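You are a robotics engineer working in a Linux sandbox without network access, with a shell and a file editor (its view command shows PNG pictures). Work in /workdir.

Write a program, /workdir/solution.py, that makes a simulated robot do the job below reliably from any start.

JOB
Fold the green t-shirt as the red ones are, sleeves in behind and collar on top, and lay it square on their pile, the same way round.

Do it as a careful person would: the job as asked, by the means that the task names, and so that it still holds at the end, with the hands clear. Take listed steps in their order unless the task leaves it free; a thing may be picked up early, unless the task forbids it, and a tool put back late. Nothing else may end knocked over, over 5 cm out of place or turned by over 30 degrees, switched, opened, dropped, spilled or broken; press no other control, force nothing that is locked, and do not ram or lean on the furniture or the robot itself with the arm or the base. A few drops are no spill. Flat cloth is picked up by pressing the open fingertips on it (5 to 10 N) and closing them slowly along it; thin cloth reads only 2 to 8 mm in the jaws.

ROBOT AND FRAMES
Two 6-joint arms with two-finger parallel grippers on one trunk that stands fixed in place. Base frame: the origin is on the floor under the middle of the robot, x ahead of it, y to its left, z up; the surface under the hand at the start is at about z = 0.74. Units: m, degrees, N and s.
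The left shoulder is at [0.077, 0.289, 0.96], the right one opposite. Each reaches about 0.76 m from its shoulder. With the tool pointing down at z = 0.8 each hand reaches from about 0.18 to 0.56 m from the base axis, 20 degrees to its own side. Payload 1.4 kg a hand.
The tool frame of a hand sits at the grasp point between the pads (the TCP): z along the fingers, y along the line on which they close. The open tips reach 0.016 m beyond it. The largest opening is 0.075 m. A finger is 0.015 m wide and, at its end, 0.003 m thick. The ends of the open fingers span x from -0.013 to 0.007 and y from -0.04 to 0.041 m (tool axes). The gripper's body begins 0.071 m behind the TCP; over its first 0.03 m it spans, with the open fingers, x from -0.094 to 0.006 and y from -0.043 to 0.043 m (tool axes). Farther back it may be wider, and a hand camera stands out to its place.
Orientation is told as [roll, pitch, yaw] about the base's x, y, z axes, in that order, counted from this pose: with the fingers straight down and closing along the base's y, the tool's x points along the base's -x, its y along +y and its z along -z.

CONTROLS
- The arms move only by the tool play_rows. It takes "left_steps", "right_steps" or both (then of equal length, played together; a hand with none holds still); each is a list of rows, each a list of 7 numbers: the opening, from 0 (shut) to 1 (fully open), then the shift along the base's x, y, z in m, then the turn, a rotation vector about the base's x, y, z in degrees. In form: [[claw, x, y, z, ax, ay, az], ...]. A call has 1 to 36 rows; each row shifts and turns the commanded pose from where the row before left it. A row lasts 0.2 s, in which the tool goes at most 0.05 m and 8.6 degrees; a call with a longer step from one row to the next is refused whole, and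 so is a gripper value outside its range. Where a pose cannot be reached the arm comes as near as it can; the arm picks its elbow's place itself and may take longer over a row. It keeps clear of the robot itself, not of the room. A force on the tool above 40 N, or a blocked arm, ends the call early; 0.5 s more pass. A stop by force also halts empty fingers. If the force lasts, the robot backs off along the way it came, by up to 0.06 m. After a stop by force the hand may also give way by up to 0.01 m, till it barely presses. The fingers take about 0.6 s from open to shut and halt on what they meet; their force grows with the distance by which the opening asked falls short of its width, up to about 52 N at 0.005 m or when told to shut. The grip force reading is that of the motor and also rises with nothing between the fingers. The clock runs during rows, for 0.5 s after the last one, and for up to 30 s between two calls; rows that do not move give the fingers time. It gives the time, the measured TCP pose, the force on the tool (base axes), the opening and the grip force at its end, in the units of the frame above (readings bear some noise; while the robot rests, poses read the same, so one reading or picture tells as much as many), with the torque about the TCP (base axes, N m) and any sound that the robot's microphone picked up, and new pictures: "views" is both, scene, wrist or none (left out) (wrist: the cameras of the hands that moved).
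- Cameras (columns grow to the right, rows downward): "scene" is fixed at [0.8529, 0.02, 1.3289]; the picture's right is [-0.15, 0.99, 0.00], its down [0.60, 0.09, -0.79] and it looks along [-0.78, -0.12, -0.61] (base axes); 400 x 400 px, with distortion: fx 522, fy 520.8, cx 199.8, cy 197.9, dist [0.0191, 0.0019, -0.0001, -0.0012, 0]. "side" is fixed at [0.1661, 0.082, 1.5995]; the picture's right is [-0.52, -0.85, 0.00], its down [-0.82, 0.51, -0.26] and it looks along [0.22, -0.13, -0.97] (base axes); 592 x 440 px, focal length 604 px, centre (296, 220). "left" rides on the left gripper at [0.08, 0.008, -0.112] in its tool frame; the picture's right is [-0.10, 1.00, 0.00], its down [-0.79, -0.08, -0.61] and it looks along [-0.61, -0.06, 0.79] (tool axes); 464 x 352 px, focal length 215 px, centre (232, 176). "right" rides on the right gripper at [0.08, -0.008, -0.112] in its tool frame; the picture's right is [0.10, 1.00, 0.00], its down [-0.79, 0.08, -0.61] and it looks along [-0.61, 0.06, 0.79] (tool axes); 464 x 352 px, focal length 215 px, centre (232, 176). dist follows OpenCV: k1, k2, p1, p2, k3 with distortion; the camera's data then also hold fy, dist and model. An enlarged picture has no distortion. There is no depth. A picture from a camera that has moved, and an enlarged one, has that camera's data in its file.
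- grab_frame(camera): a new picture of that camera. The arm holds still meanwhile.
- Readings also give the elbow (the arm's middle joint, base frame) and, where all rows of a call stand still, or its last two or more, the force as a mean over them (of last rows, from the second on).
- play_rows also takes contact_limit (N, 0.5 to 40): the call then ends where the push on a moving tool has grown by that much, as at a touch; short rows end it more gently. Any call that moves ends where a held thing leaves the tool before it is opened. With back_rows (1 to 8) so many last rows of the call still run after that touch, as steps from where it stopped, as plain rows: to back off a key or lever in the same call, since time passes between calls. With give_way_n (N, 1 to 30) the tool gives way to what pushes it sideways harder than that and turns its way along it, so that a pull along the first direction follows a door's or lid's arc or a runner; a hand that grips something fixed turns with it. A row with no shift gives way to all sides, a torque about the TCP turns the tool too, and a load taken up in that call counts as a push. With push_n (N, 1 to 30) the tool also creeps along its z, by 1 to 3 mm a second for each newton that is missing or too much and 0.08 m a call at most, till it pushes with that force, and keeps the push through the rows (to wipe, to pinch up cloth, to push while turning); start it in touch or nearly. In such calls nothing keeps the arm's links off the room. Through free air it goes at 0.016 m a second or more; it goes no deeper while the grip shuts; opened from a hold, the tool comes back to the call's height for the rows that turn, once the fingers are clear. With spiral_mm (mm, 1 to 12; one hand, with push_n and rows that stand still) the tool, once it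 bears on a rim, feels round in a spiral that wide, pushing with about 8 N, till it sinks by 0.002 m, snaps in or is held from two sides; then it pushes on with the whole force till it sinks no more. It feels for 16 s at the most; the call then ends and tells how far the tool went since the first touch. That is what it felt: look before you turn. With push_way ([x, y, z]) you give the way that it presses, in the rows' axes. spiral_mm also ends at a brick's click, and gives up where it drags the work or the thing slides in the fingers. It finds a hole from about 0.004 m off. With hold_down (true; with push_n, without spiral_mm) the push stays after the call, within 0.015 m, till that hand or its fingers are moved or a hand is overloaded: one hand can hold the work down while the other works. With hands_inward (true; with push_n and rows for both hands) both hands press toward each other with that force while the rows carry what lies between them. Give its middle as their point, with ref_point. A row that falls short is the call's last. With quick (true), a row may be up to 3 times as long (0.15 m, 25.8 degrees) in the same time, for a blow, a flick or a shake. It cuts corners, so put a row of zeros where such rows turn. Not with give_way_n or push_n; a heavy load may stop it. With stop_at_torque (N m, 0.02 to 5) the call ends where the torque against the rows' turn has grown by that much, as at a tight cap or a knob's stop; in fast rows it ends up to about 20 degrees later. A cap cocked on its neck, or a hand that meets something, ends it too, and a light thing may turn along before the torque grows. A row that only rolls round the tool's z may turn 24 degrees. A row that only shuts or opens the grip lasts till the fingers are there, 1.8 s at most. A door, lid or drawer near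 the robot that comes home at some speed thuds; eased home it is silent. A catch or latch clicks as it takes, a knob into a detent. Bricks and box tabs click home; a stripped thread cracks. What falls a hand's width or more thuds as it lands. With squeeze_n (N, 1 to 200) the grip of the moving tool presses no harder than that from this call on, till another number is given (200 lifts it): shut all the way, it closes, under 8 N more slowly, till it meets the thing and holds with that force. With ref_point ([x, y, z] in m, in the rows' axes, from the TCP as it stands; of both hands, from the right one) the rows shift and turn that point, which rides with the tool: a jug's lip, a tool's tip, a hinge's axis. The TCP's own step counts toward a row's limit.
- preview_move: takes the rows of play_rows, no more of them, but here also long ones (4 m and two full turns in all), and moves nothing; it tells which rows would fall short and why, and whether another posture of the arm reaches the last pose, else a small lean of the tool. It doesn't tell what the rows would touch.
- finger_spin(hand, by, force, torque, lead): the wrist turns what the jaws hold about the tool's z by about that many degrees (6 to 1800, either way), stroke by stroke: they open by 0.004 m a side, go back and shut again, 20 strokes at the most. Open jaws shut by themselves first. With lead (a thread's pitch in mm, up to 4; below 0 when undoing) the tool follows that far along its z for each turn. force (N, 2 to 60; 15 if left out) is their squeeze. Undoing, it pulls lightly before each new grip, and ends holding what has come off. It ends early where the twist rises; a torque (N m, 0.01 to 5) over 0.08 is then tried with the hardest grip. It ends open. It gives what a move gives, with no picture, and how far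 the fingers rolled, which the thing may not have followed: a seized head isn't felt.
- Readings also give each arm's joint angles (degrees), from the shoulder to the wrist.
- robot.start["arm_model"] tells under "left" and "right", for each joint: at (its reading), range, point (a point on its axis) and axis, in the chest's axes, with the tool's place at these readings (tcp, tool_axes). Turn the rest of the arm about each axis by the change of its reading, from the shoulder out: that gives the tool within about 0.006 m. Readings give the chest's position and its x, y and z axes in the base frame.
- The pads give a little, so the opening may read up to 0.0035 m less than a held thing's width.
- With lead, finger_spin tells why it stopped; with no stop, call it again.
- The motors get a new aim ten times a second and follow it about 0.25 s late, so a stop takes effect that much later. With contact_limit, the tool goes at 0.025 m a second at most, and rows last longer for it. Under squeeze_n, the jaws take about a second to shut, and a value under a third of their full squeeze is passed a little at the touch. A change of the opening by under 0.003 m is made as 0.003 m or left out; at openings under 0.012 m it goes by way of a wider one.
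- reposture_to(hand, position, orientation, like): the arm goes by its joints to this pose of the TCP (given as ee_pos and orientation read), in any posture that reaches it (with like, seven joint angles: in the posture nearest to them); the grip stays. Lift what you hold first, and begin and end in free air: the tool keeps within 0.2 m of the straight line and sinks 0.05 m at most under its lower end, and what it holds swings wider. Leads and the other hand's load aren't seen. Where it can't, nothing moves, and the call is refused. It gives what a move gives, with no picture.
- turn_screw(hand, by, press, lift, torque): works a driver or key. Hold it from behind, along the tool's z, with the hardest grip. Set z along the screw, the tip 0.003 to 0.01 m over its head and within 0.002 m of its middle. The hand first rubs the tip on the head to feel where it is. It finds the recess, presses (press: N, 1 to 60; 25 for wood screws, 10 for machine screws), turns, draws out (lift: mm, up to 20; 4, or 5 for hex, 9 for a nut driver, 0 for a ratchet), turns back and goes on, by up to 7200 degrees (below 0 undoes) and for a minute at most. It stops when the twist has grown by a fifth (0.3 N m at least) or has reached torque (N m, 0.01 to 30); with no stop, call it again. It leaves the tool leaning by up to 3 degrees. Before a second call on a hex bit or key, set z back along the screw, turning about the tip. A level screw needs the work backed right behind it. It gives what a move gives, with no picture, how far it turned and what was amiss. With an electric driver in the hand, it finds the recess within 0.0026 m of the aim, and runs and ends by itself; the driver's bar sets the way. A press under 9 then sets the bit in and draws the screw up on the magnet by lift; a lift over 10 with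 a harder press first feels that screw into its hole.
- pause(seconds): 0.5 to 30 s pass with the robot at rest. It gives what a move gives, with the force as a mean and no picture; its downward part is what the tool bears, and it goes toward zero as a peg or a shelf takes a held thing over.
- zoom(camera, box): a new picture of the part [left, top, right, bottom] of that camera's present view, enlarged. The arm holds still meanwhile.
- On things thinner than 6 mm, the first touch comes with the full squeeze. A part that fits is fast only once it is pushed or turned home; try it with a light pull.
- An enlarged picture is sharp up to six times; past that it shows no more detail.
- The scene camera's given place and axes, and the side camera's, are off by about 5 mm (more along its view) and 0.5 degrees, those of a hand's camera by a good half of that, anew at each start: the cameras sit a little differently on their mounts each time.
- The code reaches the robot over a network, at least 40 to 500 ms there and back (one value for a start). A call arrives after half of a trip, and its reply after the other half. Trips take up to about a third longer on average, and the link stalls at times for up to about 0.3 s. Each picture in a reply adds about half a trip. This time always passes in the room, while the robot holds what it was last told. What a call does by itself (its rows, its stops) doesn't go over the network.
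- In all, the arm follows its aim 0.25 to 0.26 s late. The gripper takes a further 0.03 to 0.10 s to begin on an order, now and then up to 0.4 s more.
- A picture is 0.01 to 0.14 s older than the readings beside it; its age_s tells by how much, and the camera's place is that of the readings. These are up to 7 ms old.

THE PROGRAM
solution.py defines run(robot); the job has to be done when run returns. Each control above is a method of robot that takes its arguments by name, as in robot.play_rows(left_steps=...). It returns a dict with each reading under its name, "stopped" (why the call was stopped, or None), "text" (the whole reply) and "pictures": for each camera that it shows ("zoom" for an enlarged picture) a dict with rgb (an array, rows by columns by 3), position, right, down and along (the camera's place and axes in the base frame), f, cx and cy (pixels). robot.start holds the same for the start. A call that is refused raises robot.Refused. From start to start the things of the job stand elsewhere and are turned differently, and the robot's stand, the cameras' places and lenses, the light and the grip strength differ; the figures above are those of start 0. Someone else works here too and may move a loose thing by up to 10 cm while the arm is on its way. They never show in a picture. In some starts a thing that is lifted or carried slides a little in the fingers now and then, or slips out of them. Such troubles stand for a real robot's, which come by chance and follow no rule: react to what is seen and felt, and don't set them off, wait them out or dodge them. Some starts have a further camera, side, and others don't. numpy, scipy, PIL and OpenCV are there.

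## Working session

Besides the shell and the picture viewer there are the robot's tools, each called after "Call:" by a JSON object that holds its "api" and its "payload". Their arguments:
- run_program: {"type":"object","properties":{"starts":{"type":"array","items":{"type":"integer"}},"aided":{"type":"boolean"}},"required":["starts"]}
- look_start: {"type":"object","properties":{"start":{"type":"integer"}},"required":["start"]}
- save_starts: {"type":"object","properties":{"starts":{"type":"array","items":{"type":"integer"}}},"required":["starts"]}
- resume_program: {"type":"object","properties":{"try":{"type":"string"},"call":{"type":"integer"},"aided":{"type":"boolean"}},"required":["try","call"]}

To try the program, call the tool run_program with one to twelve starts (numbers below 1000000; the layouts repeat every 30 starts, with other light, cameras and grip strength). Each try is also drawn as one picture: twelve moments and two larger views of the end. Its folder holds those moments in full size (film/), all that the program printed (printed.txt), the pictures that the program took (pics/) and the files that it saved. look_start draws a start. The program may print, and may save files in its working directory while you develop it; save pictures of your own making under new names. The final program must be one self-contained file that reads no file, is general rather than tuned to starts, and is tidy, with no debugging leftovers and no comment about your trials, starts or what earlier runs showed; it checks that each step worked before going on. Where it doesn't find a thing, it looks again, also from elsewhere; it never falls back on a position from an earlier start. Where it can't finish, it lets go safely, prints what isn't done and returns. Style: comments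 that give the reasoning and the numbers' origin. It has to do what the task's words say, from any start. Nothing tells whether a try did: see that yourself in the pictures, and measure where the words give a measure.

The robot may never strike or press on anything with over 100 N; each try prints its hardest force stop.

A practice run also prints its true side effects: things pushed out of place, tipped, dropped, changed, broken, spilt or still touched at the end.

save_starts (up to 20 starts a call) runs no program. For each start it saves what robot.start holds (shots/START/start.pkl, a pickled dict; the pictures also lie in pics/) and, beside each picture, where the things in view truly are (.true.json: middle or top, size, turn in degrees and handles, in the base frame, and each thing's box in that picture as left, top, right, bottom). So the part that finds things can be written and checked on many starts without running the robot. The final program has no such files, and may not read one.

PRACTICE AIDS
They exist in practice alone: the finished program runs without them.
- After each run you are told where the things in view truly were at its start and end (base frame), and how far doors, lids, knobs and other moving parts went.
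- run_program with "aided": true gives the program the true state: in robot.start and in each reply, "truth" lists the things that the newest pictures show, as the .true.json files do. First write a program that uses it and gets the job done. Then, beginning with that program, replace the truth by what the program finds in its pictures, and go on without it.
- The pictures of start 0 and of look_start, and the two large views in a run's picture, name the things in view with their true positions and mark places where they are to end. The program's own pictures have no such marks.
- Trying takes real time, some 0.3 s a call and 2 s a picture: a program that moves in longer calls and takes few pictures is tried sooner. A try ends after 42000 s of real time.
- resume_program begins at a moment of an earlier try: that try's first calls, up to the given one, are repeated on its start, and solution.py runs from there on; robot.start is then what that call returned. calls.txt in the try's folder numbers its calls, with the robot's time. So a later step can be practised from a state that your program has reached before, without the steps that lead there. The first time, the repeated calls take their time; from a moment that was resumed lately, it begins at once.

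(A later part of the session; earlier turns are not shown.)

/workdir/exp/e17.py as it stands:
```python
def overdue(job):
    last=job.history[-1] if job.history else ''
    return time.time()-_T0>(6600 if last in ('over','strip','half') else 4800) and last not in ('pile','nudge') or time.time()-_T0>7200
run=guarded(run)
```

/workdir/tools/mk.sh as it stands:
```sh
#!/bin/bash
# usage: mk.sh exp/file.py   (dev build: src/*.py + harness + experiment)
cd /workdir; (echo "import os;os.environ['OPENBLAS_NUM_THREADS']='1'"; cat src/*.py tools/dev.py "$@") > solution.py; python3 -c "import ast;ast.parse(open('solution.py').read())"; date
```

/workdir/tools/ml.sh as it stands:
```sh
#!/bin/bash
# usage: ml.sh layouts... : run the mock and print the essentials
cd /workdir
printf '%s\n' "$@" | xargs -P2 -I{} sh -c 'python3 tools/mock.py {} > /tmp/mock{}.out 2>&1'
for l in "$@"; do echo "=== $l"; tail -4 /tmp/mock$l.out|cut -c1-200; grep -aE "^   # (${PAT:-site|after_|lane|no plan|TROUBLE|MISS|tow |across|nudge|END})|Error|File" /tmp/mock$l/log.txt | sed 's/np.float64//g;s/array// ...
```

```bash
cd /workdir && tools/mk.sh exp/e17.py; PAT="after_|TROUBLE|MISS|END" W=120 H=30 tools/ml.sh 25 16 0 2 9 27 10 20 | tr '\n' ' ' | sed 's/===/\n===/g; s/ [0-9] 0\.[0-9]* |//g' | cut -c1-420
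```

```text
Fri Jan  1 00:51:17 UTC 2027

=== 25 Not done: the green shirt isn't folded and on the pile. time 256.19999999999993 calls 269 cpu 15.072261099   after_start  after_spread  after_hem  after_side  after_over  after_strip  after_strip  after_half  after_across  after_pile |  after_spread END isn't folded and on the pile |  
=== 16 Not done: the green shirt isn't folded and on the pile. time 252.99999999999991 calls 277 cpu 16.346564349   after_start  after_spread  after_hem  after_side  after_over  after_strip  after_strip  after_half  after_across  after_pile |  after_spread END isn't folded and on the pile |  
=== 0 Not done: the green shirt isn't of the pile's size. time 197.99999999999994 calls 221 cpu 12.660831221   after_start  after_spread  after_hem  after_side  after_over  after_strip  after_half  after_pile |  after_nudge | END isn't of the pile's size |  
=== 2 Not done: the green shirt isn't folded and on the pile. time 232.59999999999988 calls 251 cpu 10.340580136   after_start  after_spread  after_hem  after_side  after_over  after_strip  after_half  after_pile |  after_nudge | END isn't folded and on the pile |  
=== 9 Not done: the green shirt isn't folded and on the pile. time 220.3999999999999 calls 238 cpu 12.023687107   after_start  after_spread  after_hem  after_side  after_over  after_strip  after_half  after_pile |  after_nudge | END isn't folded and on the pile |  
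=== 27 Not done: the green shirt isn't of the pile's size. time 204.59999999999997 calls 230 cpu 12.134264795   after_start  after_spread  after_hem  after_side  after_over  after_strip  after_half  after_pile |  after_nudge | END isn't of the pile's size |  
=== 10 Not done: the green shirt isn't folded and on the pile. time 250.1999999999999 calls 264 cpu 13.830054691   after_start  after_spread  after_hem  after_side  after_over  after_strip  after_strip  after_half  after_pile |  after_nudge | END isn't folded and on the pile |  
=== 20 Not done: the green shirt isn't folded and on the pile. In the end, too little of the table is within both arms' reach. time 124.80000000000007 calls 324 cpu 19.048626845  TROUBLE too little of the table is within both arms' reach | TROUBLE too little of the table is within both arms' reach  
```

```bash
cd /workdir && cp -r src old/src_027
```

```text
(no output)
```

Call:
{"api": "run_program", "payload": {"starts": [40,70,130,46,76,106,55,85,60,152,147,159], "aided": true}}

```text
start 40: the program ran to its end; ended at 406 s after 303 calls; force stops 1, the hardest at 77 N; side effects: none; picture: runs/027_start40/film.png
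truly, at the start (base frame, m): green t-shirt middle [0.399, -0.321, 0.767], its own corners (two of the hem, then the upper outer ends) [[0.48, -0.29, 0.742], [0.44, -0.301, 0.742], [0.364, -0.383, 0.741], [0.447, -0.257, 0.751]], the middle of its top edge [0.488, -0.292, 0.743], 24% lying open; folded red t-shirt middle [0.126, -0.595, 0.771], turned -134.0 degrees; folded red t-shirt middle [0.136, -0.599, 0.75], turned -136.0 degrees
truly, at the end (base frame, m): green t-shirt middle [0.496, -0.273, 0.744], its own corners (two of the hem, then the upper outer ends) [[0.516, -0.008, 0.742], [0.278, -0.16, 0.752], [0.419, -0.491, 0.758], [0.74, -0.215, 0.748]], the middle of its top edge [0.598, -0.432, 0.742], 93% lying open; folded red t-shirt middle [0.126, -0.595, 0.771], turned -134.0 degrees; folded red t-shirt middle [0.136, -0.599, 0.75], turned -136.0 degrees
Not done: the green shirt isn't folded and on the pile.

start 70: the program ran to its end; ended at 375 s after 280 calls; force stops 0; side effects: none; picture: runs/027_start70/film.png
truly, at the start (base frame, m): green t-shirt middle [0.399, -0.321, 0.767], its own corners (two of the hem, then the upper outer ends) [[0.48, -0.29, 0.742], [0.44, -0.301, 0.742], [0.364, -0.383, 0.741], [0.447, -0.256, 0.751]], the middle of its top edge [0.488, -0.292, 0.743], 24% lying open; folded red t-shirt middle [0.126, -0.595, 0.771], turned -134.0 degrees; folded red t-shirt middle [0.136, -0.599, 0.75], turned -136.0 degrees
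truly, at the end (base frame, m): green t-shirt middle [0.491, -0.287, 0.747], its own corners (two of the hem, then the upper outer ends) [[0.284, -0.158, 0.757], [0.53, -0.04, 0.754], [0.648, -0.255, 0.741], [0.414, -0.488, 0.749]], the middle of its top edge [0.588, -0.409, 0.741], 77% lying open; folded red t-shirt middle [0.126, -0.595, 0.771], turned -134.0 degrees; folded red t-shirt middle [0.136, -0.599, 0.75], turned -136.0 degrees
Not done: the green shirt isn't folded and on the pile.

start 130: the program ran to its end; ended at 360 s after 310 calls; force stops 0; side effects: none; picture: runs/027_start130/film.png
truly, at the start (base frame, m): green t-shirt middle [0.399, -0.321, 0.767], its own corners (two of the hem, then the upper outer ends) [[0.48, -0.29, 0.742], [0.44, -0.301, 0.742], [0.364, -0.383, 0.741], [0.447, -0.256, 0.751]], the middle of its top edge [0.488, -0.292, 0.743], 24% lying open; folded red t-shirt middle [0.126, -0.595, 0.771], turned -134.0 degrees; folded red t-shirt middle [0.136, -0.599, 0.75], turned -136.0 degrees
truly, at the end (base frame, m): green t-shirt middle [0.488, -0.225, 0.746], its own corners (two of the hem, then the upper outer ends) [[0.548, -0.14, 0.755], [0.295, -0.077, 0.691], [0.598, -0.026, 0.746], [0.542, -0.44, 0.763]], the middle of its top edge [0.642, -0.282, 0.742], 63% lying open; folded red t-shirt middle [0.136, -0.599, 0.75], turned -136.0 degrees; folded red t-shirt middle [0.126, -0.595, 0.771], turned -134.0 degrees
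Not done: the green shirt isn't folded and on the pile.

start 46: the program ran to its end; ended at 416 s after 358 calls; force stops 0; side effects: none; picture: runs/027_start46/film.png
truly, at the start (base frame, m): green t-shirt middle [0.461, 0.22, 0.767], its own corners (two of the hem, then the upper outer ends) [[0.394, 0.276, 0.742], [0.424, 0.246, 0.742], [0.533, 0.22, 0.741], [0.382, 0.23, 0.751]], the middle of its top edge [0.393, 0.284, 0.743], 24% lying open
truly, at the end (base frame, m): green t-shirt middle [0.464, 0.199, 0.753], its own corners (two of the hem, then the upper outer ends) [[0.488, 0.325, 0.747], [0.562, 0.267, 0.742], [0.445, 0.156, 0.745], [0.501, 0.18, 0.75]], the middle of its top edge [0.489, 0.221, 0.771], 34% lying open; folded red t-shirt middle [0.736, -0.086, 0.771], turned -44.0 degrees; folded red t-shirt middle [0.74, -0.076, 0.75], turned -46.0 degrees
Not done: the green shirt isn't folded and on the pile.

start 76: the program ran to its end; ended at 405 s after 309 calls; force stops 0; side effects: none; picture: runs/027_start76/film.png
truly, at the start (base frame, m): green t-shirt middle [0.461, 0.22, 0.767], its own corners (two of the hem, then the upper outer ends) [[0.394, 0.276, 0.742], [0.424, 0.246, 0.742], [0.533, 0.22, 0.741], [0.382, 0.23, 0.751]], the middle of its top edge [0.393, 0.284, 0.743], 24% lying open
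truly, at the end (base frame, m): green t-shirt middle [0.394, 0.238, 0.749], its own corners (two of the hem, then the upper outer ends) [[0.371, 0.499, 0.742], [0.47, 0.309, 0.742], [0.318, 0.104, 0.773], [0.584, 0.288, 0.743]], the middle of its top edge [0.423, 0.085, 0.742], 55% lying open
Not done: the green shirt isn't folded and on the pile.

start 106: the program ran to its end; ended at 455 s after 301 calls; force stops 0; side effects: none; picture: runs/027_start106/film.png
truly, at the start (base frame, m): green t-shirt middle [0.461, 0.22, 0.767], its own corners (two of the hem, then the upper outer ends) [[0.394, 0.276, 0.742], [0.424, 0.246, 0.742], [0.533, 0.22, 0.741], [0.382, 0.23, 0.751]], the middle of its top edge [0.393, 0.284, 0.743], 24% lying open
truly, at the end (base frame, m): green t-shirt middle [0.431, 0.283, 0.744], its own corners (two of the hem, then the upper outer ends) [[0.651, 0.44, 0.744], [0.633, 0.139, 0.742], [0.316, 0.045, 0.75], [0.332, 0.493, 0.757]], the middle of its top edge [0.248, 0.297, 0.742], 93% lying open
Not done: the green shirt isn't folded and on the pile.

start 55: the program ran to its end; ended at 399 s after 338 calls; force stops 0; side effects: party tee is still touched; picture: runs/027_start55/film.png
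truly, at the start (base frame, m): green t-shirt middle [0.554, 0.125, 0.767], its own corners (two of the hem, then the upper outer ends) [[0.485, 0.178, 0.742], [0.516, 0.15, 0.742], [0.625, 0.127, 0.741], [0.474, 0.132, 0.751]], the middle of its top edge [0.483, 0.186, 0.743], 24% lying open
truly, at the end (base frame, m): green t-shirt middle [0.445, 0.193, 0.744], its own corners (two of the hem, then the upper outer ends) [[0.642, 0.367, 0.75], [0.358, 0.445, 0.746], [0.258, 0.128, 0.763], [0.65, 0.044, 0.745]], the middle of its top edge [0.392, 0.014, 0.742], 91% lying open
Not done: the green shirt isn't folded and on the pile.

start 85: the program ran to its end; ended at 374 s after 329 calls; force stops 0; side effects: none; picture: runs/027_start85/film.png
truly, at the start (base frame, m): green t-shirt middle [0.554, 0.125, 0.767], its own corners (two of the hem, then the upper outer ends) [[0.485, 0.178, 0.742], [0.516, 0.15, 0.742], [0.625, 0.127, 0.741], [0.474, 0.132, 0.751]], the middle of its top edge [0.483, 0.186, 0.743], 24% lying open
truly, at the end (base frame, m): green t-shirt middle [0.475, 0.254, 0.748], its own corners (two of the hem, then the upper outer ends) [[0.611, 0.078, 0.755], [0.376, 0.012, 0.75], [0.462, 0.331, 0.747], [0.636, 0.4, 0.745]], the middle of its top edge [0.442, 0.459, 0.76], 66% lying open
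Not done: the green shirt isn't folded and on the pile.

start 60: the program ran to its end; ended at 348 s after 326 calls; force stops 0; side effects: none; picture: runs/027_start60/film.png
truly, at the start (base frame, m): green t-shirt middle [0.445, 0.033, 0.767], its own corners (two of the hem, then the upper outer ends) [[0.434, 0.119, 0.742], [0.435, 0.077, 0.742], [0.497, -0.016, 0.741], [0.393, 0.094, 0.751]], the middle of its top edge [0.438, 0.127, 0.743], 24% lying open; folded red t-shirt middle [0.41, -0.431, 0.771], turned -89.0 degrees; folded red t-shirt middle [0.42, -0.427, 0.75], turned -91.0 degrees
truly, at the end (base frame, m): green t-shirt middle [0.349, 0.017, 0.746], its own corners (two of the hem, then the upper outer ends) [[0.278, 0.281, 0.743], [0.358, 0.085, 0.741], [0.283, -0.212, 0.764], [0.56, 0.121, 0.741]], the middle of its top edge [0.453, -0.117, 0.742], 68% lying open; folded red t-shirt middle [0.41, -0.431, 0.771], turned -89.0 degrees; folded red t-shirt middle [0.42, -0.427, 0.75], turned -91.0 degrees
Not done: the green shirt isn't folded and on the pile.

start 152: the program ran to its end; ended at 467 s after 380 calls; force stops 0; side effects: none; picture: runs/027_start152/film.png
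truly, at the start (base frame, m): green t-shirt middle [0.469, -0.303, 0.767], its own corners (two of the hem, then the upper outer ends) [[0.451, -0.218, 0.742], [0.456, -0.26, 0.742], [0.525, -0.348, 0.741], [0.413, -0.246, 0.751]], the middle of its top edge [0.454, -0.211, 0.743], 24% lying open
truly, at the end (base frame, m): green t-shirt middle [0.476, -0.747, 0.794], its own corners (two of the hem, then the upper outer ends) [[0.609, -0.709, 0.788], [0.609, -0.824, 0.794], [0.409, -0.719, 0.79], [0.463, -0.783, 0.801]], the middle of its top edge [0.559, -0.752, 0.787], 31% lying open; folded red t-shirt middle [0.51, -0.731, 0.771], turned -89.0 degrees; folded red t-shirt middle [0.52, -0.727, 0.75], turned -91.0 degrees

start 147: the program ran to its end; ended at 227 s after 234 calls; force stops 0; side effects: none; picture: runs/027_start147/film.png
truly, at the start (base frame, m): green t-shirt middle [0.492, -0.352, 0.767], its own corners (two of the hem, then the upper outer ends) [[0.497, -0.265, 0.742], [0.491, -0.307, 0.742], [0.534, -0.409, 0.741], [0.452, -0.282, 0.751]], the middle of its top edge [0.502, -0.259, 0.743], 24% lying open
truly, at the end (base frame, m): green t-shirt middle [0.434, -0.739, 0.792], its own corners (two of the hem, then the upper outer ends) [[0.578, -0.717, 0.789], [0.573, -0.812, 0.794], [0.399, -0.728, 0.786], [0.413, -0.778, 0.794]], the middle of its top edge [0.51, -0.75, 0.787], 32% lying open

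start 159: the program ran to its end; ended at 349 s after 326 calls; force stops 0; side effects: none; picture: runs/027_start159/film.png
truly, at the start (base frame, m): green t-shirt middle [0.344, -0.028, 0.767], its own corners (two of the hem, then the upper outer ends) [[0.376, 0.053, 0.742], [0.357, 0.016, 0.742], [0.365, -0.096, 0.741], [0.329, 0.051, 0.751]], the middle of its top edge [0.384, 0.057, 0.743], 24% lying open; folded red t-shirt middle [0.36, -0.481, 0.771], turned -89.0 degrees; folded red t-shirt middle [0.37, -0.477, 0.75], turned -91.0 degrees
truly, at the end (base frame, m): green t-shirt middle [0.362, 0.003, 0.744], its own corners (two of the hem, then the upper outer ends) [[0.272, 0.28, 0.748], [0.449, 0.025, 0.75], [0.261, -0.251, 0.744], [0.559, 0.106, 0.746]], the middle of its top edge [0.474, -0.127, 0.742], 68% lying open; folded red t-shirt middle [0.36, -0.481, 0.771], turned -89.0 degrees; folded red t-shirt middle [0.37, -0.477, 0.75], turned -91.0 degrees
Not done: the green shirt isn't folded and on the pile.
```

```bash
cd /workdir; python3 tools/seq.py 027 | cut -c1-420; echo; cat tools/seq.py
```

```text
40 start@94 m0.3 STOP@99 TROUBLE an arm was held up on its way spread@114 m0.25 MISS the fingers missed the cloth spread@150 m0.35 spread@179 m0.34 TROUBLE the shirt's other end can't be taken !!@191 spread@198 m0.37 TROUBLE the shirt's other end can't be taken !!@210 spread@222 m0.36 no plan spread@250 m0.84 hem@265 m0.75 no plan no plan spread@292 m0.44
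46 start@88 m0.27 spread@122 m0.57 no plan no plan spread@155 m0.68 no plan no plan spread@189 m0.75 no plan no plan spread@222 m0.65 no plan no plan spread@255 m0.68 no plan no plan spread@288 m0.97 no plan side@303 m0.64 over@318 m0.68 no plan no plan strip@332 no plan no plan no plan half@349 no plan
55 start@89 m0.28 MISS the cloth isn't where it was seen start@97 m0.28 spread@132 m0.62 no plan spread@161 m0.72 no plan no plan spread@192 m0.78 no plan MISS the cloth isn't where it was seen spread@233 m0.87 no plan no plan no plan no plan spread@261 m0.39 hem@275 m0.47 no plan no plan hem@289 m0.58 no plan no plan MISS the fingers missed the cloth hem@299 m0.59 no plan no plan spread@327 m0.58
60 start@88 m0.27 spread@116 m0.42 side@131 m0.94 side@146 m0.91 over@170 m0.88 strip@187 half@204 pile@222 nudge@231 m0.37 spread@257 m0.82 side@273 m0.69 side@289 m0.66 side@304 m0.73
70 start@92 m0.28 spread@121 m0.81 no plan no plan spread@150 m0.38 no plan no plan spread@177 m0.37 no plan spread@205 m0.72 no plan no plan spread@242 m0.73 no plan no plan spread@270 m0.69
76 start@88 m0.29 spread@127 m0.66 hem@148 m0.96 side@162 m1.15 over@178 m0.76 no plan no plan strip@192 strip@206 no plan no plan no plan half@223 no plan across@237 pile@251 m0.37 MISS the fingers missed the cloth pile@259 m0.37 TROUBLE the arms are in each other's way spread@286 m0.29
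85 start@88 m0.28 MISS the cloth isn't where it was seen start@96 m0.28 spread@124 m0.82 hem@139 m0.97 side@159 m0.85 over@174 m0.58 no plan no plan strip@188 strip@202 strip@216 m0.45 MISS the fingers missed the cloth strip@226 m0.45 spread@254 m0.62 side@275 m0.71 STOP@298 spread@305 m0.36
106 start@88 m0.28 spread@121 m0.58 hem@142 m0.84 side@157 m1.11 over@173 m0.9 no plan no plan strip@187 strip@201 no plan no plan no plan half@218 no plan across@232 pile@246 m0.38 spread@278 m0.34
130 start@93 m0.28 spread@119 m0.73 MISS the fingers missed the cloth spread@131 m0.71 hem@146 m0.64 no plan no plan spread@178 m0.68 no plan no plan spread@204 m0.61 no plan no plan spread@230 m0.72 no plan no plan spread@256 m0.39 spread@288 m0.62 no plan no plan
147 start@92 m0.27 spread@119 m0.68 hem@141 m1.31 side@156 m1.03 over@174 m0.87 strip@196 half@213 pile@234
152 start@92 m0.27 spread@124 m0.57 hem@140 m1.06 no plan no plan no plan no plan no plan spread@170 m0.41 spread@208 m0.75 no plan no plan spread@239 m0.74 hem@254 m0.77 no plan no plan side@268 m1.1 side@291 m0.89 over@309 m0.91 strip@330 no plan half@347 pile@368 nudge@380
159 start@88 m0.27 spread@115 m0.45 side@130 m1.12 side@146 m0.88 over@168 m0.81 strip@185 no plan half@202 pile@221 m0.37 spread@244 m0.78 no plan no plan hem@260 m0.63 side@274 m0.91 over@289 m0.61 strip@306 m0.4

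# one line per try: the sequence of looks, troubles and missing plans
import sys,glob,re
for d in sorted(glob.glob(f'/workdir/runs/{sys.argv[1]}_start*'),key=lambda d:int(d.split('start')[-1])):
    o=[];n=0
    for l in open(d+'/log.txt'):
        m=re.match(r'(\d+) \[',l)
        if m:
            n=m[1]
            if 'STOPPED' in l: o.append('STOP@'+n)
            elif '|!!' in l: o.append('!!@'+n)
        m=re.match(r"\s+# (after_\w+|end|TROUBLE.*|MISS.*|no plan|lie \S+)",l)
        if m: o.append(m[1].replace('after_','').replace('lie ','m')+('@'+n if m[1].startswith('after') else ''))
        if l.startswith('Traceback'): o.append('EXC')
    print(d.split('start')[-1],' '.join(o))
```

```bash
cd /workdir && grep -a -B14 -A8 "STOPPED" runs/027_start40/log.txt | grep -av grab_frame | cut -c1-330; echo ======; grep -a -B12 -A5 "STOPPED" runs/024_start112/log.txt | grep -av grab_frame | cut -c1-330; echo =====;  grep -a -B8 -A4 "STOPPED" runs/027_start85/log.txt | grep -av grab_frame | cut -c1-330
```

```text
   # moving left 2.8273458
   # after_start 2 0.0323
   # lie 0.3 47 0.032
95 [87.2|187] play_rows l9:[0.244 0.453 1.031] F[-1.6, -1.7, -5.3] w0.0304 r9:[ 0.318 -0.397  0.839] F[0.8, -0.5, 1.3] w0.0304
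   # hover {'right': (array([-0.   ,  0.002]), np.float64(0.03280980854001492))} {'right': array([-0.001, -0.002, -0.005])}
98 [91.9|292] play_rows r15:[ 0.318 -0.4    0.757] F[1.1, -0.2, 12.5] w0.0066
   T {'own_corners': [[0.48, -0.29, 0.742], [0.44, -0.301, 0.742], [0.366, -0.384, 0.741], [0.447, -0.257, 0.751]], 'neck': [0.486, -0.297, 0.743], 'top_z': 0.816}
   # pinched {'right': (array([ 0.316, -0.4  ,  0.743]), array([ 0.315, -0.396]), 17, 0.0, 0.0066)}
99 [93.8|372] play_rows r14:[ 0.376 -0.347  0.895] F[-0.6, 0.0, -0.5] w0.0031 |!! stopped in row 6 (right hand): the force on the tool passed its limit at 77 N (the readings are from after the stop); the commanded pose is now the measured one STOPPED
   T {'own_corners': [[0.482, -0.287, 0.742], [0.44, -0.301, 0.742], [0.369, -0.366, 0.84], [0.447, -0.255, 0.75]], 'neck': [0.485, -0.294, 0.742], 'top_z': 0.904}
   # TROUBLE an arm was held up on its way
100 [95.2|431] play_rows r3:[ 0.376 -0.347  0.844] F[-0.2, -0.6, 3.0] w0.0031
   T {'own_corners': [[0.482, -0.287, 0.742], [0.44, -0.301, 0.742], [0.366, -0.374, 0.799], [0.447, -0.255, 0.75]], 'neck': [0.486, -0.293, 0.743], 'top_z': 0.853}
101 [96.6|471] play_rows l3:[0.246 0.454 1.037] F[-0.2, -0.9, -1.4] w0.0452 r3:[ 0.377 -0.348  0.847] F[5.0, 0.6, -0.7] w0.0445
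   T {'own_corners': [[0.482, -0.287, 0.742], [0.44, -0.301, 0.742], [0.357, -0.41, 0.741], [0.447, -0.255, 0.751]], 'neck': [0.486, -0.296, 0.742], 'top_z': 0.816}
102 [98.2|491] play_rows l4:[0.246 0.455 1.038] F[-1.1, -1.0, -1.2] w0.0452 r4:[ 0.377 -0.347  0.912] F[-1.8, -0.2, -2.1] w0.0445
   T {'own_corners': [[0.482, -0.287, 0.742], [0.44, -0.301, 0.742], [0.357, -0.41, 0.741], [0.447, -0.255, 0.751]], 'neck': [0.486, -0.296, 0.742], 'top_z': 0.817}
======
   # after_start 2 0.0319
   # lie 0.29 98 0.032
89 [71.0|139] play_rows l11:[0.246 0.455 1.04 ] F[4.7, 2.9, 3.0] w0.0303 r11:[ 0.376 -0.151  0.838] F[0.1, -0.2, 1.3] w0.0303
   # hover {'right': (array([-0.002,  0.004]), np.float64(0.03602121076225978))} {'right': array([-0.002, -0.   , -0.004])}
92 [75.3|188] play_rows r15:[ 0.375 -0.146  0.758] F[0.1, -0.4, 11.1] w0.0032
   T {'own_corners': [[0.399, 0.045, 0.742], [0.38, 0.007, 0.742], [0.394, -0.102, 0.741], [0.351, 0.042, 0.751]], 'neck': [0.408, 0.044, 0.743], 'top_z': 0.816}
   # pinched {'right': (array([ 0.372, -0.143,  0.744]), array([ 0.369, -0.144]), 70, 0.0, 0.0032)}
93 [77.5|245] play_rows r10:[ 0.448 -0.028  1.022] F[-6.1, -4.4, -4.0] w0.003 |!! stopped in row 7 (right hand): the force on the tool passed its limit at 91 N (the readings are from after the stop); the commanded pose is now the measured one STOPPED
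   T {'own_corners': [[0.4, 0.054, 0.75], [0.495, 0.005, 0.762], [0.465, -0.017, 0.952], [0.36, 0.034, 0.752]], 'neck': [0.458, 0.026, 0.803], 'top_z': 1.023}
   # TROUBLE an arm was held up on its way
94 [80.2|339] play_rows r10:[ 0.449 -0.027  0.844] F[-0.2, 0.9, 1.1] w0.003
   T {'own_corners': [[0.395, 0.06, 0.742], [0.496, 0.005, 0.741], [0.458, -0.009, 0.787], [0.36, 0.034, 0.753]], 'neck': [0.445, 0.012, 0.742], 'top_z': 0.846}
95 [81.5|369] play_rows l3:[0.247 0.455 1.044] F[-1.7, -1.6, -1.5] w0.0453 r3:[ 0.449 -0.028  0.844] F[-5.7, -3.8, -1.9] w0.0445
=====
   T {'own_corners': [[0.818, 0.193, 0.907], [0.818, 0.37, 1.059], [0.776, 0.248, 0.784], [0.73, -0.075, 1.089]], 'neck': [0.762, 0.028, 0.908], 'top_z': 1.105}
   # stretch 0.465 0.452 [0.0014, 0.0036]
296 [324.5|4028] play_rows l1:[0.799 0.402 1.11 ] F[13.0, 1.0, 0.8] w0.0014 r1:[ 0.722 -0.064  1.112] F[-0.4, -0.1, -0.2] w0.0036
   T {'own_corners': [[0.822, 0.187, 0.921], [0.82, 0.375, 1.053], [0.772, 0.243, 0.79], [0.727, -0.086, 1.094]], 'neck': [0.748, 0.022, 0.912], 'top_z': 1.102}
   # stretch 0.495 0.476 [0.0014, 0.0036]
297 [325.4|4058] play_rows l1:[0.802 0.411 1.111] F[13.5, 1.9, 1.3] w0.0014 r1:[ 0.719 -0.073  1.117] F[0.6, 2.2, -1.0] w0.0036
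   T {'own_corners': [[0.816, 0.19, 0.935], [0.823, 0.38, 1.055], [0.775, 0.244, 0.802], [0.724, -0.095, 1.098]], 'neck': [0.743, 0.021, 0.918], 'top_z': 1.108}
   # stretch 0.525 0.496 [0.0014, 0.0036]
298 [328.3|4165] play_rows l14:[0.654 0.448 0.939] F[0.4, -0.6, 0.5] w0.0 r14:[ 0.58  -0.038  0.944] F[0.5, -0.5, -0.2] w0.0034 |!! stopped in row 7 (left hand): the held thing left the tool; the commanded pose is now the measured one STOPPED
   T {'own_corners': [[0.696, 0.115, 0.756], [0.65, 0.297, 0.742], [0.736, 0.21, 0.747], [0.576, -0.068, 0.935]], 'neck': [0.648, -0.03, 0.754], 'top_z': 0.938}
299 [330.3|4265] play_rows l7:[0.434 0.479 0.759] F[-5.1, -3.3, 0.4] w0.0 r7:[0.369 0.011 0.768] F[3.1, 2.0, 1.1] w0.0034
   T {'own_corners': [[0.642, 0.07, 0.752], [0.67, 0.258, 0.743], [0.719, 0.154, 0.747], [0.368, -0.026, 0.766]], 'neck': [0.542, -0.034, 0.745], 'top_z': 0.793}
300 [332.4|4297] play_rows l7:[0.423 0.482 0.869] F[-6.6, -4.9, -1.6] w0.03 r7:[0.35  0.008 0.87 ] F[-0.7, -0.5, -1.1] w0.0305
```

```bash
cd /workdir && for s in 60 159 152 147 76 106; do echo == $s; grep -aE "# (lies|fault|box|tow|nudge|across|near fold|hem corner)" runs/027_start$s/log.txt | cut -c6-170 | head -14; done
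```

```text
== 60
near fold -0.07 -0.099 rough 0.0009
box [0.346 0.029] -87.9 [0.423 0.183] out 0.01 in 0.014 creases 2.9
near fold -0.092 -0.082 rough 0.0012
hem corner [0.002 0.18 ]
box [0.343 0.134] 94.2 [0.198 0.189] out 0.006 in 0.008 creases 9.6
tow [7, 9, 10, 11, 13, 14] 7 33 0.59
box [ 0.396 -0.429] 6.7 [0.201 0.197] out 0.004 in 0.008 creases 3.3
lies [-0.006  0.006] 6.7 [0.204 0.197] askew 0.035 out 0.004 fill 1.0 chest [-0.045 -0.003] creases 2.5
fault isn't of the pile's size
nudge [ 0.09  -0.079] [-0.    -0.025] expect [ 0.002 -0.008] 0.4
box [ 0.398 -0.435] 2.0 [0.2   0.199] out 0.002 in 0.008 creases 4.1
lies [-0.005 -0.   ] 2.0 [0.201 0.199] askew 0.026 out 0.002 fill 1.01 chest [-0.043 -0.005] creases 2.3
fault isn't of the pile's size
== 159
near fold -0.072 -0.093 rough 0.0008
box [0.35  0.001] -89.4 [0.419 0.18 ] out 0.011 in 0.015 creases 2.7
near fold -0.096 -0.081 rough 0.0011
hem corner [0.007 0.184]
box [0.35  0.101] 92.7 [0.208 0.193] out 0.004 in 0.008 creases 14.1
tow [3, 4, 5, 6, 7, 10] 3 29 0.54
box [ 0.357 -0.477] 1.4 [0.214 0.194] out 0.005 in 0.011 creases 5.1
lies [0.004 0.   ] 0.2 [0.216 0.194] askew 0.007 out 0.005 fill 1.0 chest [-0.058 -0.001] creases 3.3
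fault isn't smooth
near fold -0.062 -0.09 rough 0.0019
box [ 0.35  -0.009] -91.7 [0.382 0.185] out 0.033 in 0.018 creases 4.9
near fold -0.096 -0.074 rough 0.0026
hem corner [-0.018  0.202]
== 152
near fold -0.087 -0.087 rough 0.0008
box [ 0.395 -0.083] -89.3 [0.421 0.179] out 0.007 in 0.013 creases 7.1
near fold -0.094 -0.08 rough 0.001
hem corner [0.005 0.181]
box [0.39  0.025] 86.0 [0.211 0.19 ] out 0.004 in 0.006 creases 2.8
tow [18, 13, 10, 9, 9, 13] 9 24 0.68
box [ 0.505 -0.747] -6.5 [0.21  0.188] out 0.005 in 0.014 creases 3.8
lies [ 0.006 -0.019] -7.6 [0.213 0.188] askew 0.032 out 0.004 fill 1.0 chest [-0.065 -0.014] creases 0.6
fault isn't square on the pile
nudge [-0.095  0.074] [-0.02  -0.008] expect [-0.006 -0.017] -1.5
box [ 0.497 -0.745] -0.7 [0.218 0.188] out 0.005 in 0.012 creases 5.3
lies [-0.004 -0.016] -1.8 [0.219 0.188] askew 0.018 out 0.005 fill 1.01 chest [-0.069 -0.014] creases 0.7
fault None
== 147
near fold -0.075 -0.091 rough 0.0008
box [ 0.365 -0.084] -89.1 [0.41  0.185] out 0.011 in 0.015 creases 7.8
near fold -0.091 -0.087 rough 0.0018
hem corner [0.005 0.183]
box [0.363 0.014] 89.1 [0.22  0.192] out 0.004 in 0.011 creases 8.6
tow [2, 2, 4, 6, 9, 12] 2 28 0.67
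box [ 0.444 -0.731] -2.8 [0.219 0.19 ] out 0.004 in 0.008 creases 1.7
lies [-0.001 -0.008] -4.0 [0.22 0.19] askew 0.016 out 0.004 fill 1.01 chest [-0.07  -0.015] creases 0.5
fault None
== 76
near fold -0.089 -0.077 rough 0.0011
box [0.411 0.243] -85.1 [0.407 0.2  ] out 0.022 in 0.02 creases 6.1
near fold -0.105 -0.068 rough 0.0011
hem corner [0.043 0.226]
box [0.408 0.244] -83.5 [0.409 0.193] out 0.018 in 0.015 creases 5.5
near fold -0.095 -0.079 rough 0.0014
hem corner [0.01  0.188]
box [0.404 0.345] 99.4 [0.204 0.211] out 0.007 in 0.02 creases 18.4
tow [67, 61, 55, 50, 44, 39] 39 19 0.74
tow [67, 61, 55, 50, 44, 39] 44 22 0.75
tow [67, 61, 55, 50, 44, 39] 50 23 0.75
tow [67, 61, 55, 50, 44, 39] 55 32 0.75
tow [67, 61, 55, 50, 44, 39] 61 35 0.75
tow [67, 61, 55, 50, 44, 39] 67 37 0.75
== 106
near fold -0.084 -0.106 rough 0.0013
box [0.414 0.242] -82.1 [0.413 0.198] out 0.028 in 0.014 creases 11.7
near fold -0.099 -0.079 rough 0.0013
hem corner [0.015 0.228]
box [0.413 0.245] -80.9 [0.418 0.196] out 0.012 in 0.014 creases 11.2
near fold -0.091 -0.085 rough 0.0012
hem corner [0.003 0.198]
box [0.398 0.348] 99.9 [0.204 0.205] out 0.005 in 0.011 creases 14.7
tow [72, 66, 60, 54, 49, 43] 43 20 0.75
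tow [72, 66, 60, 54, 49, 43] 49 22 0.75
tow [72, 66, 60, 54, 49, 43] 54 25 0.75
tow [72, 66, 60, 54, 49, 43] 60 28 0.75
tow [72, 66, 60, 54, 49, 43] 66 37 0.75
tow [72, 66, 60, 54, 49, 43] 72 39 0.75
```

```bash
cd /workdir && for d in runs/026_* runs/027_start{60,159,152,147}; do echo -n "${d#runs/} "; grep -aE "# (box|near fold)" $d/log.txt | head -5 | grep -av "near fold -0.09. -0.0[78]. rough 0.001" | sed 's/   # //; s/rough.*//; s/box \[[^]]*\]//; s/out.*creases/c/' | tr '\n' '|' | cut -c1-190; echo; done; diff <(sed -n '/^NEAREST/,$p' old/src_026b/f_job.py) src/f_job.py | grep -c '^[<>]'; grep -n -A32 "def fold_far_side" old/src_026b/f_job.py
```

```text
026_start122 near fold -0.09 -0.1 | -88.7 [0.419 0.172] c 0.5| 90.7 [0.212 0.179] c 9.7| -5.2 [0.208 0.182] c 0.8| -0.2 [0.215 0.183] c 3.9|

026_start123 near fold -0.073 -0.097 | -85.9 [0.419 0.185] c 1.9| 92.0 [0.21  0.194] c 20.0| 1.4 [0.214 0.189] c 1.6|

026_start124 near fold -0.083 -0.087 | -88.4 [0.42  0.184] c 0.8| 88.9 [0.205 0.186] c 15.9| -8.2 [0.209 0.189] c 1.7| -0.3 [0.216 0.189] c 2.3|

026_start125 near fold -0.089 -0.084 | -88.0 [0.416 0.185] c 3.8|near fold -0.074 -0.081 | -86.6 [0.416 0.179] c 1.9| 90.2 [0.214 0.187] c 13.9|

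026_start128 near fold -0.094 -0.097 | -88.8 [0.421 0.18 ] c 0.1| 91.8 [0.213 0.188] c 12.8| 3.1 [0.213 0.192] c 0.7|

026_start129 near fold -0.084 -0.092 | -90.0 [0.407 0.184] c 2.7| 91.6 [0.2   0.189] c 14.0| -5.1 [0.21 0.19] c 2.0| 0.9 [0.21 0.19] c 1.0|

026_start132 near fold -0.071 -0.084 | -87.8 [0.386 0.185] c 1.7| 88.8 [0.2   0.197] c 16.0| -6.4 [0.204 0.187] c 3.3| -3.8 [0.2   0.196] c 5.4|

026_start135 near fold -0.091 -0.096 | -88.0 [0.422 0.178] c 5.8| 92.9 [0.212 0.181] c 14.5| 0.9 [0.211 0.183] c 0.4|

026_start137 near fold -0.078 -0.099 | -86.3 [0.41  0.178] c 3.3| 90.6 [0.205 0.189] c 18.8| -0.5 [0.21  0.186] c 3.3|

026_start138 near fold -0.081 -0.092 | -86.5 [0.424 0.183] c 0.5| 92.9 [0.216 0.185] c 7.6| -1.7 [0.22 0.19] c 0.2|

026_start141 near fold -0.076 -0.095 | -89.3 [0.42  0.183] c 8.8| 93.1 [0.203 0.185] c 7.7| 3.9 [0.211 0.191] c 6.4| -2.6 [0.209 0.191] c 3.0|

026_start149 near fold -0.079 -0.09 | -89.6 [0.42  0.178] c 3.8| 93.1 [0.206 0.184] c 22.6| -5.1 [0.21  0.185] c 3.0| -2.5 [0.207 0.184] c 3.0|

027_start60 near fold -0.07 -0.099 | -87.9 [0.423 0.183] c 2.9| 94.2 [0.198 0.189] c 9.6| 6.7 [0.201 0.197] c 3.3|

027_start159 near fold -0.072 -0.093 | -89.4 [0.419 0.18 ] c 2.7| 92.7 [0.208 0.193] c 14.1| 1.4 [0.214 0.194] c 5.1|

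027_start152 near fold -0.087 -0.087 | -89.3 [0.421 0.179] c 7.1|near fold -0.094 -0.08 | 86.0 [0.211 0.19 ] c 2.8| -6.5 [0.21  0.188] c 3.8|

027_start147 near fold -0.075 -0.091 | -89.1 [0.41  0.185] c 7.8| 89.1 [0.22  0.192] c 8.6| -2.8 [0.219 0.19 ] c 1.7|

730
313:    def fold_far_side(self, lie):
314-        """Folds the far side and its sleeve onto the back, square to the near fold. Each is held by an edge, and
315-        the hand turns as that edge has to: the sleeve would otherwise go on pointing away, and end doubled back."""
316-        edge, tip = self.near_fold(lie), lie.sleeve_tip(1)
317-        if edge is None or tip is None:
318-            return False
319-        inset = 0.016 + 0.003 * min(self.misses, 2)
320-        hem = Grip(lie.near(HEM_CORNER).world(HEM_CORNER + [0.02, -inset]), lie.yaw, 45, opening=EDGE_OPENING)
321-        sleeve = Box(tip, lie.near(SLEEVE_TIP).yaw, (0, 0))
322-        cuff, shoulder = unit(CUFF - SLEEVE_TIP), unit(SHOULDER_SEAM - SLEEVE_TIP)
323-        for along, inward in ((cuff, shoulder), (shoulder, cuff)):
324-            yaw = sleeve.yaw + heading(along)
325-            grips = {"left": hem, "right": Grip(sleeve.world(0.018 * along + (inset - 0.003) * inward), yaw, 30, opening=EDGE_OPENING, strict=0)}
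326-            ends = {}
327-            for hand, slack, height in (("left", 0.005, 0.015), ("right", 0.018, 0.025)):
328-                # Each ends at its mirror image in the fold, a little short so as not to drag the shirt, and taut along it.
329-                u, v = edge.local(grips[hand].xy)
330-                ends[hand] = at(edge.world([u - 0.004 * SIDE[hand], 2 * STRIP_WIDTH - v + slack]), TABLE + height)
331-            trace("sleeve", along is cuff, round(wrap(yaw, 180)), round(2 * wrap(edge.yaw - yaw, 180)))
332-            if self.fold(grips, ends, FLAP_ARC, {"left": 40}, {"right": 2 * wrap(edge.yaw - yaw, 180)}, ["right"]):
333-                return True
334-        return False
335-
336-    def outline_box(self, yaw):
337-        """The rectangle that the folded shirt fills, turned about `yaw`; None if it has no four sides."""
338-        top = self.top
339-        off = wrap(np.degrees(np.arctan2(top.normals[:, 1], top.normals[:, 0])) - yaw, 90)
340-        box = Box(top.rim.mean(0), yaw + off[(np.abs(off[:, None] - off) < 8).sum(1).argmax()], (0, 0))
341-        for _ in range(4):
342-            rim, out = box.local(top.rim), turned(top.normals, -box.yaw)
343-            sides = [rim[out @ way(90 * k) > 0.9] for k in range(4)]
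344-            if min(map(len, sides)) < 8:
345-                return None
```

```bash
cd /workdir && cat tools/ends.py | head -30; cat tools/first.py; ls runs/027_start60 | tr '\n' ' '; head -c 600 runs/027_start40/calls.txt
```

```text
# usage: ends.py RUN cols width start... : last view on the pile of each try, with the pile's outline
exec(open('/workdir/tools/tops.py').read().split("if __name__")[0])
ims=[];names=[]
for s in sys.argv[4:]:
    s,_,k=s.partition(':')
    fs=sorted(glob.glob(f'/workdir/runs/{sys.argv[1]}_start{s}/tr_*_after_pile.pkl')+glob.glob(f'/workdir/runs/{sys.argv[1]}_start{s}/tr_*_after_nudge.pkl'))
    if not fs: continue
    f=fs[int(k or -1)];d=load(f);c=d['lines'][0][:4].mean(0);g=Grid(c,(0.15,0.135),0.0006)
    im=mosaic(d['views'],g,d['z']);im=np.clip((im/255.)**0.75*270,0,255).astype(np.uint8)
    for p in d['lines'][0][:4]: cv2.drawMarker(im,tuple(np.round(g.to_px(p)).astype(int).tolist()),(0,255,255),0,12,1)
    ims.append(im);names.append(f.split('start')[1].replace('tr_','').replace('after_','')[:-4])
sheet(ims,'/workdir/v/a.png',int(sys.argv[2]),int(sys.argv[3]),names)
# usage: first.py RUN width tags(comma; tag or tag:index) start... : one column per start
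exec(open('/workdir/tools/tops.py').read().split("if __name__")[0])
ims=[];names=[];starts=sys.argv[4:]
for tag in sys.argv[3].split(','):
    tag,_,k=tag.partition(':');k=int(k or 0)
    for s in starts:
        fs=sorted(glob.glob(f'/workdir/runs/{sys.argv[1]}_start{s}/tr_*_after_{tag}.pkl'))
        half={'half':(0.15,0.15),'pile':(0.16,0.15),'nudge':(0.16,0.15),'strip':(0.13,0.24)}.get(tag,(0.25,0.27))
        if -len(fs)<=k<len(fs): im=draw(fs[k],None,half,0.0012);names.append(fs[k].split('start')[1].replace('tr_','').replace('after_','')[:-4])
        else: im=np.zeros((int(half[0]*2/0.0012),int(half[1]*2/0.0012),3),np.uint8);names.append('')
        w=int(sys.argv[2]);im=cv2.resize(im,(w,int(w*half[0]/half[1])),interpolation=cv2.INTER_AREA)
        cv2.putText(im,names[-1],(2,12),0,0.42,(0,0,0),3);cv2.putText(im,names[-1],(2,12),0,0.42,(255,255,255),1);ims.append(im)
n=len(starts)
cv2.imwrite('/workdir/v/a.png',np.vstack([np.hstack(ims[k:k+n]) for k in range(0,len(ims),n)]))
calls.txt film film.png log.txt pics printed.txt s_177_fold_scene.jpg s_178_fold_side.jpg s_179_fold_left.jpg s_180_fold_right.jpg s_194_fold_scene.jpg s_195_fold_side.jpg s_196_fold_left.jpg s_197_fold_right.jpg s_216_tow_side.jpg s_217_tow_right.jpg solution.py tr_079_room.pkl tr_088_after_start.pkl tr_091_hover.pkl tr_100_trail.pkl tr_103_hover.pkl tr_116_after_spread.pkl tr_121_hover.pkl tr_131_after_side.pkl tr_136_hover.pkl tr_146_after_side.pkl tr_158_hover.pkl tr_170_after_over.pkl tr_175_hover.pkl tr_187_after_strip.pkl tr_192_hover.pkl tr_204_after_half.pkl tr_210_pile.pkl tr_213_hover.pkl tr_222_after_pile.pkl tr_222_pile.pkl tr_225_hover.pkl tr_231_after_nudge.pkl tr_231_pile.pkl tr_234_hover.pkl tr_243_trail.pkl tr_246_hover.pkl tr_257_after_spread.pkl tr_262_hover.pkl tr_273_after_side.pkl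 tr_278_hover.pkl tr_289_after_side.pkl tr_294_hover.pkl tr_304_after_side.pkl tr_307_hover.pkl tr_316_trail.pkl tr_319_hover.pkl 1 1.2 s reposture_to
2 2.8 s reposture_to
3 4.3 s play_rows
4 4.6 s grab_frame
5 5.0 s grab_frame
6 5.5 s grab_frame
7 5.9 s grab_frame
8 7.4 s play_rows
9 7.7 s grab_frame
10 8.2 s grab_frame
11 8.6 s grab_frame
12 9.0 s grab_frame
13 11.2 s play_rows
14 11.4 s grab_frame
15 11.9 s grab_frame
16 12.3 s grab_frame
17 12.7 s grab_frame
18 14.2 s play_rows
19 14.5 s grab_frame
20 14.9 s grab_frame
21 15.5 s grab_frame
22 15.9 s grab_frame
23 17.4 s play_rows
24 17.7 s grab_frame
25 18.1 s grab_frame
26 18.5 s grab_frame
27 19.0 s grab_frame
28 20.7 s play_rows
29 21.0 s grab_frame
30 21.4 s grab
```

```bash
cd /workdir && python3 tools/first.py 027 330 side:-1,over,strip,half,pile 60 159 147 152 >/dev/null; python3 - <<'E'
import re
E
python3 tools/first.py 027 330 side:1,over,strip,half,pile 60 159 147 152
```

```text
(no output)
```

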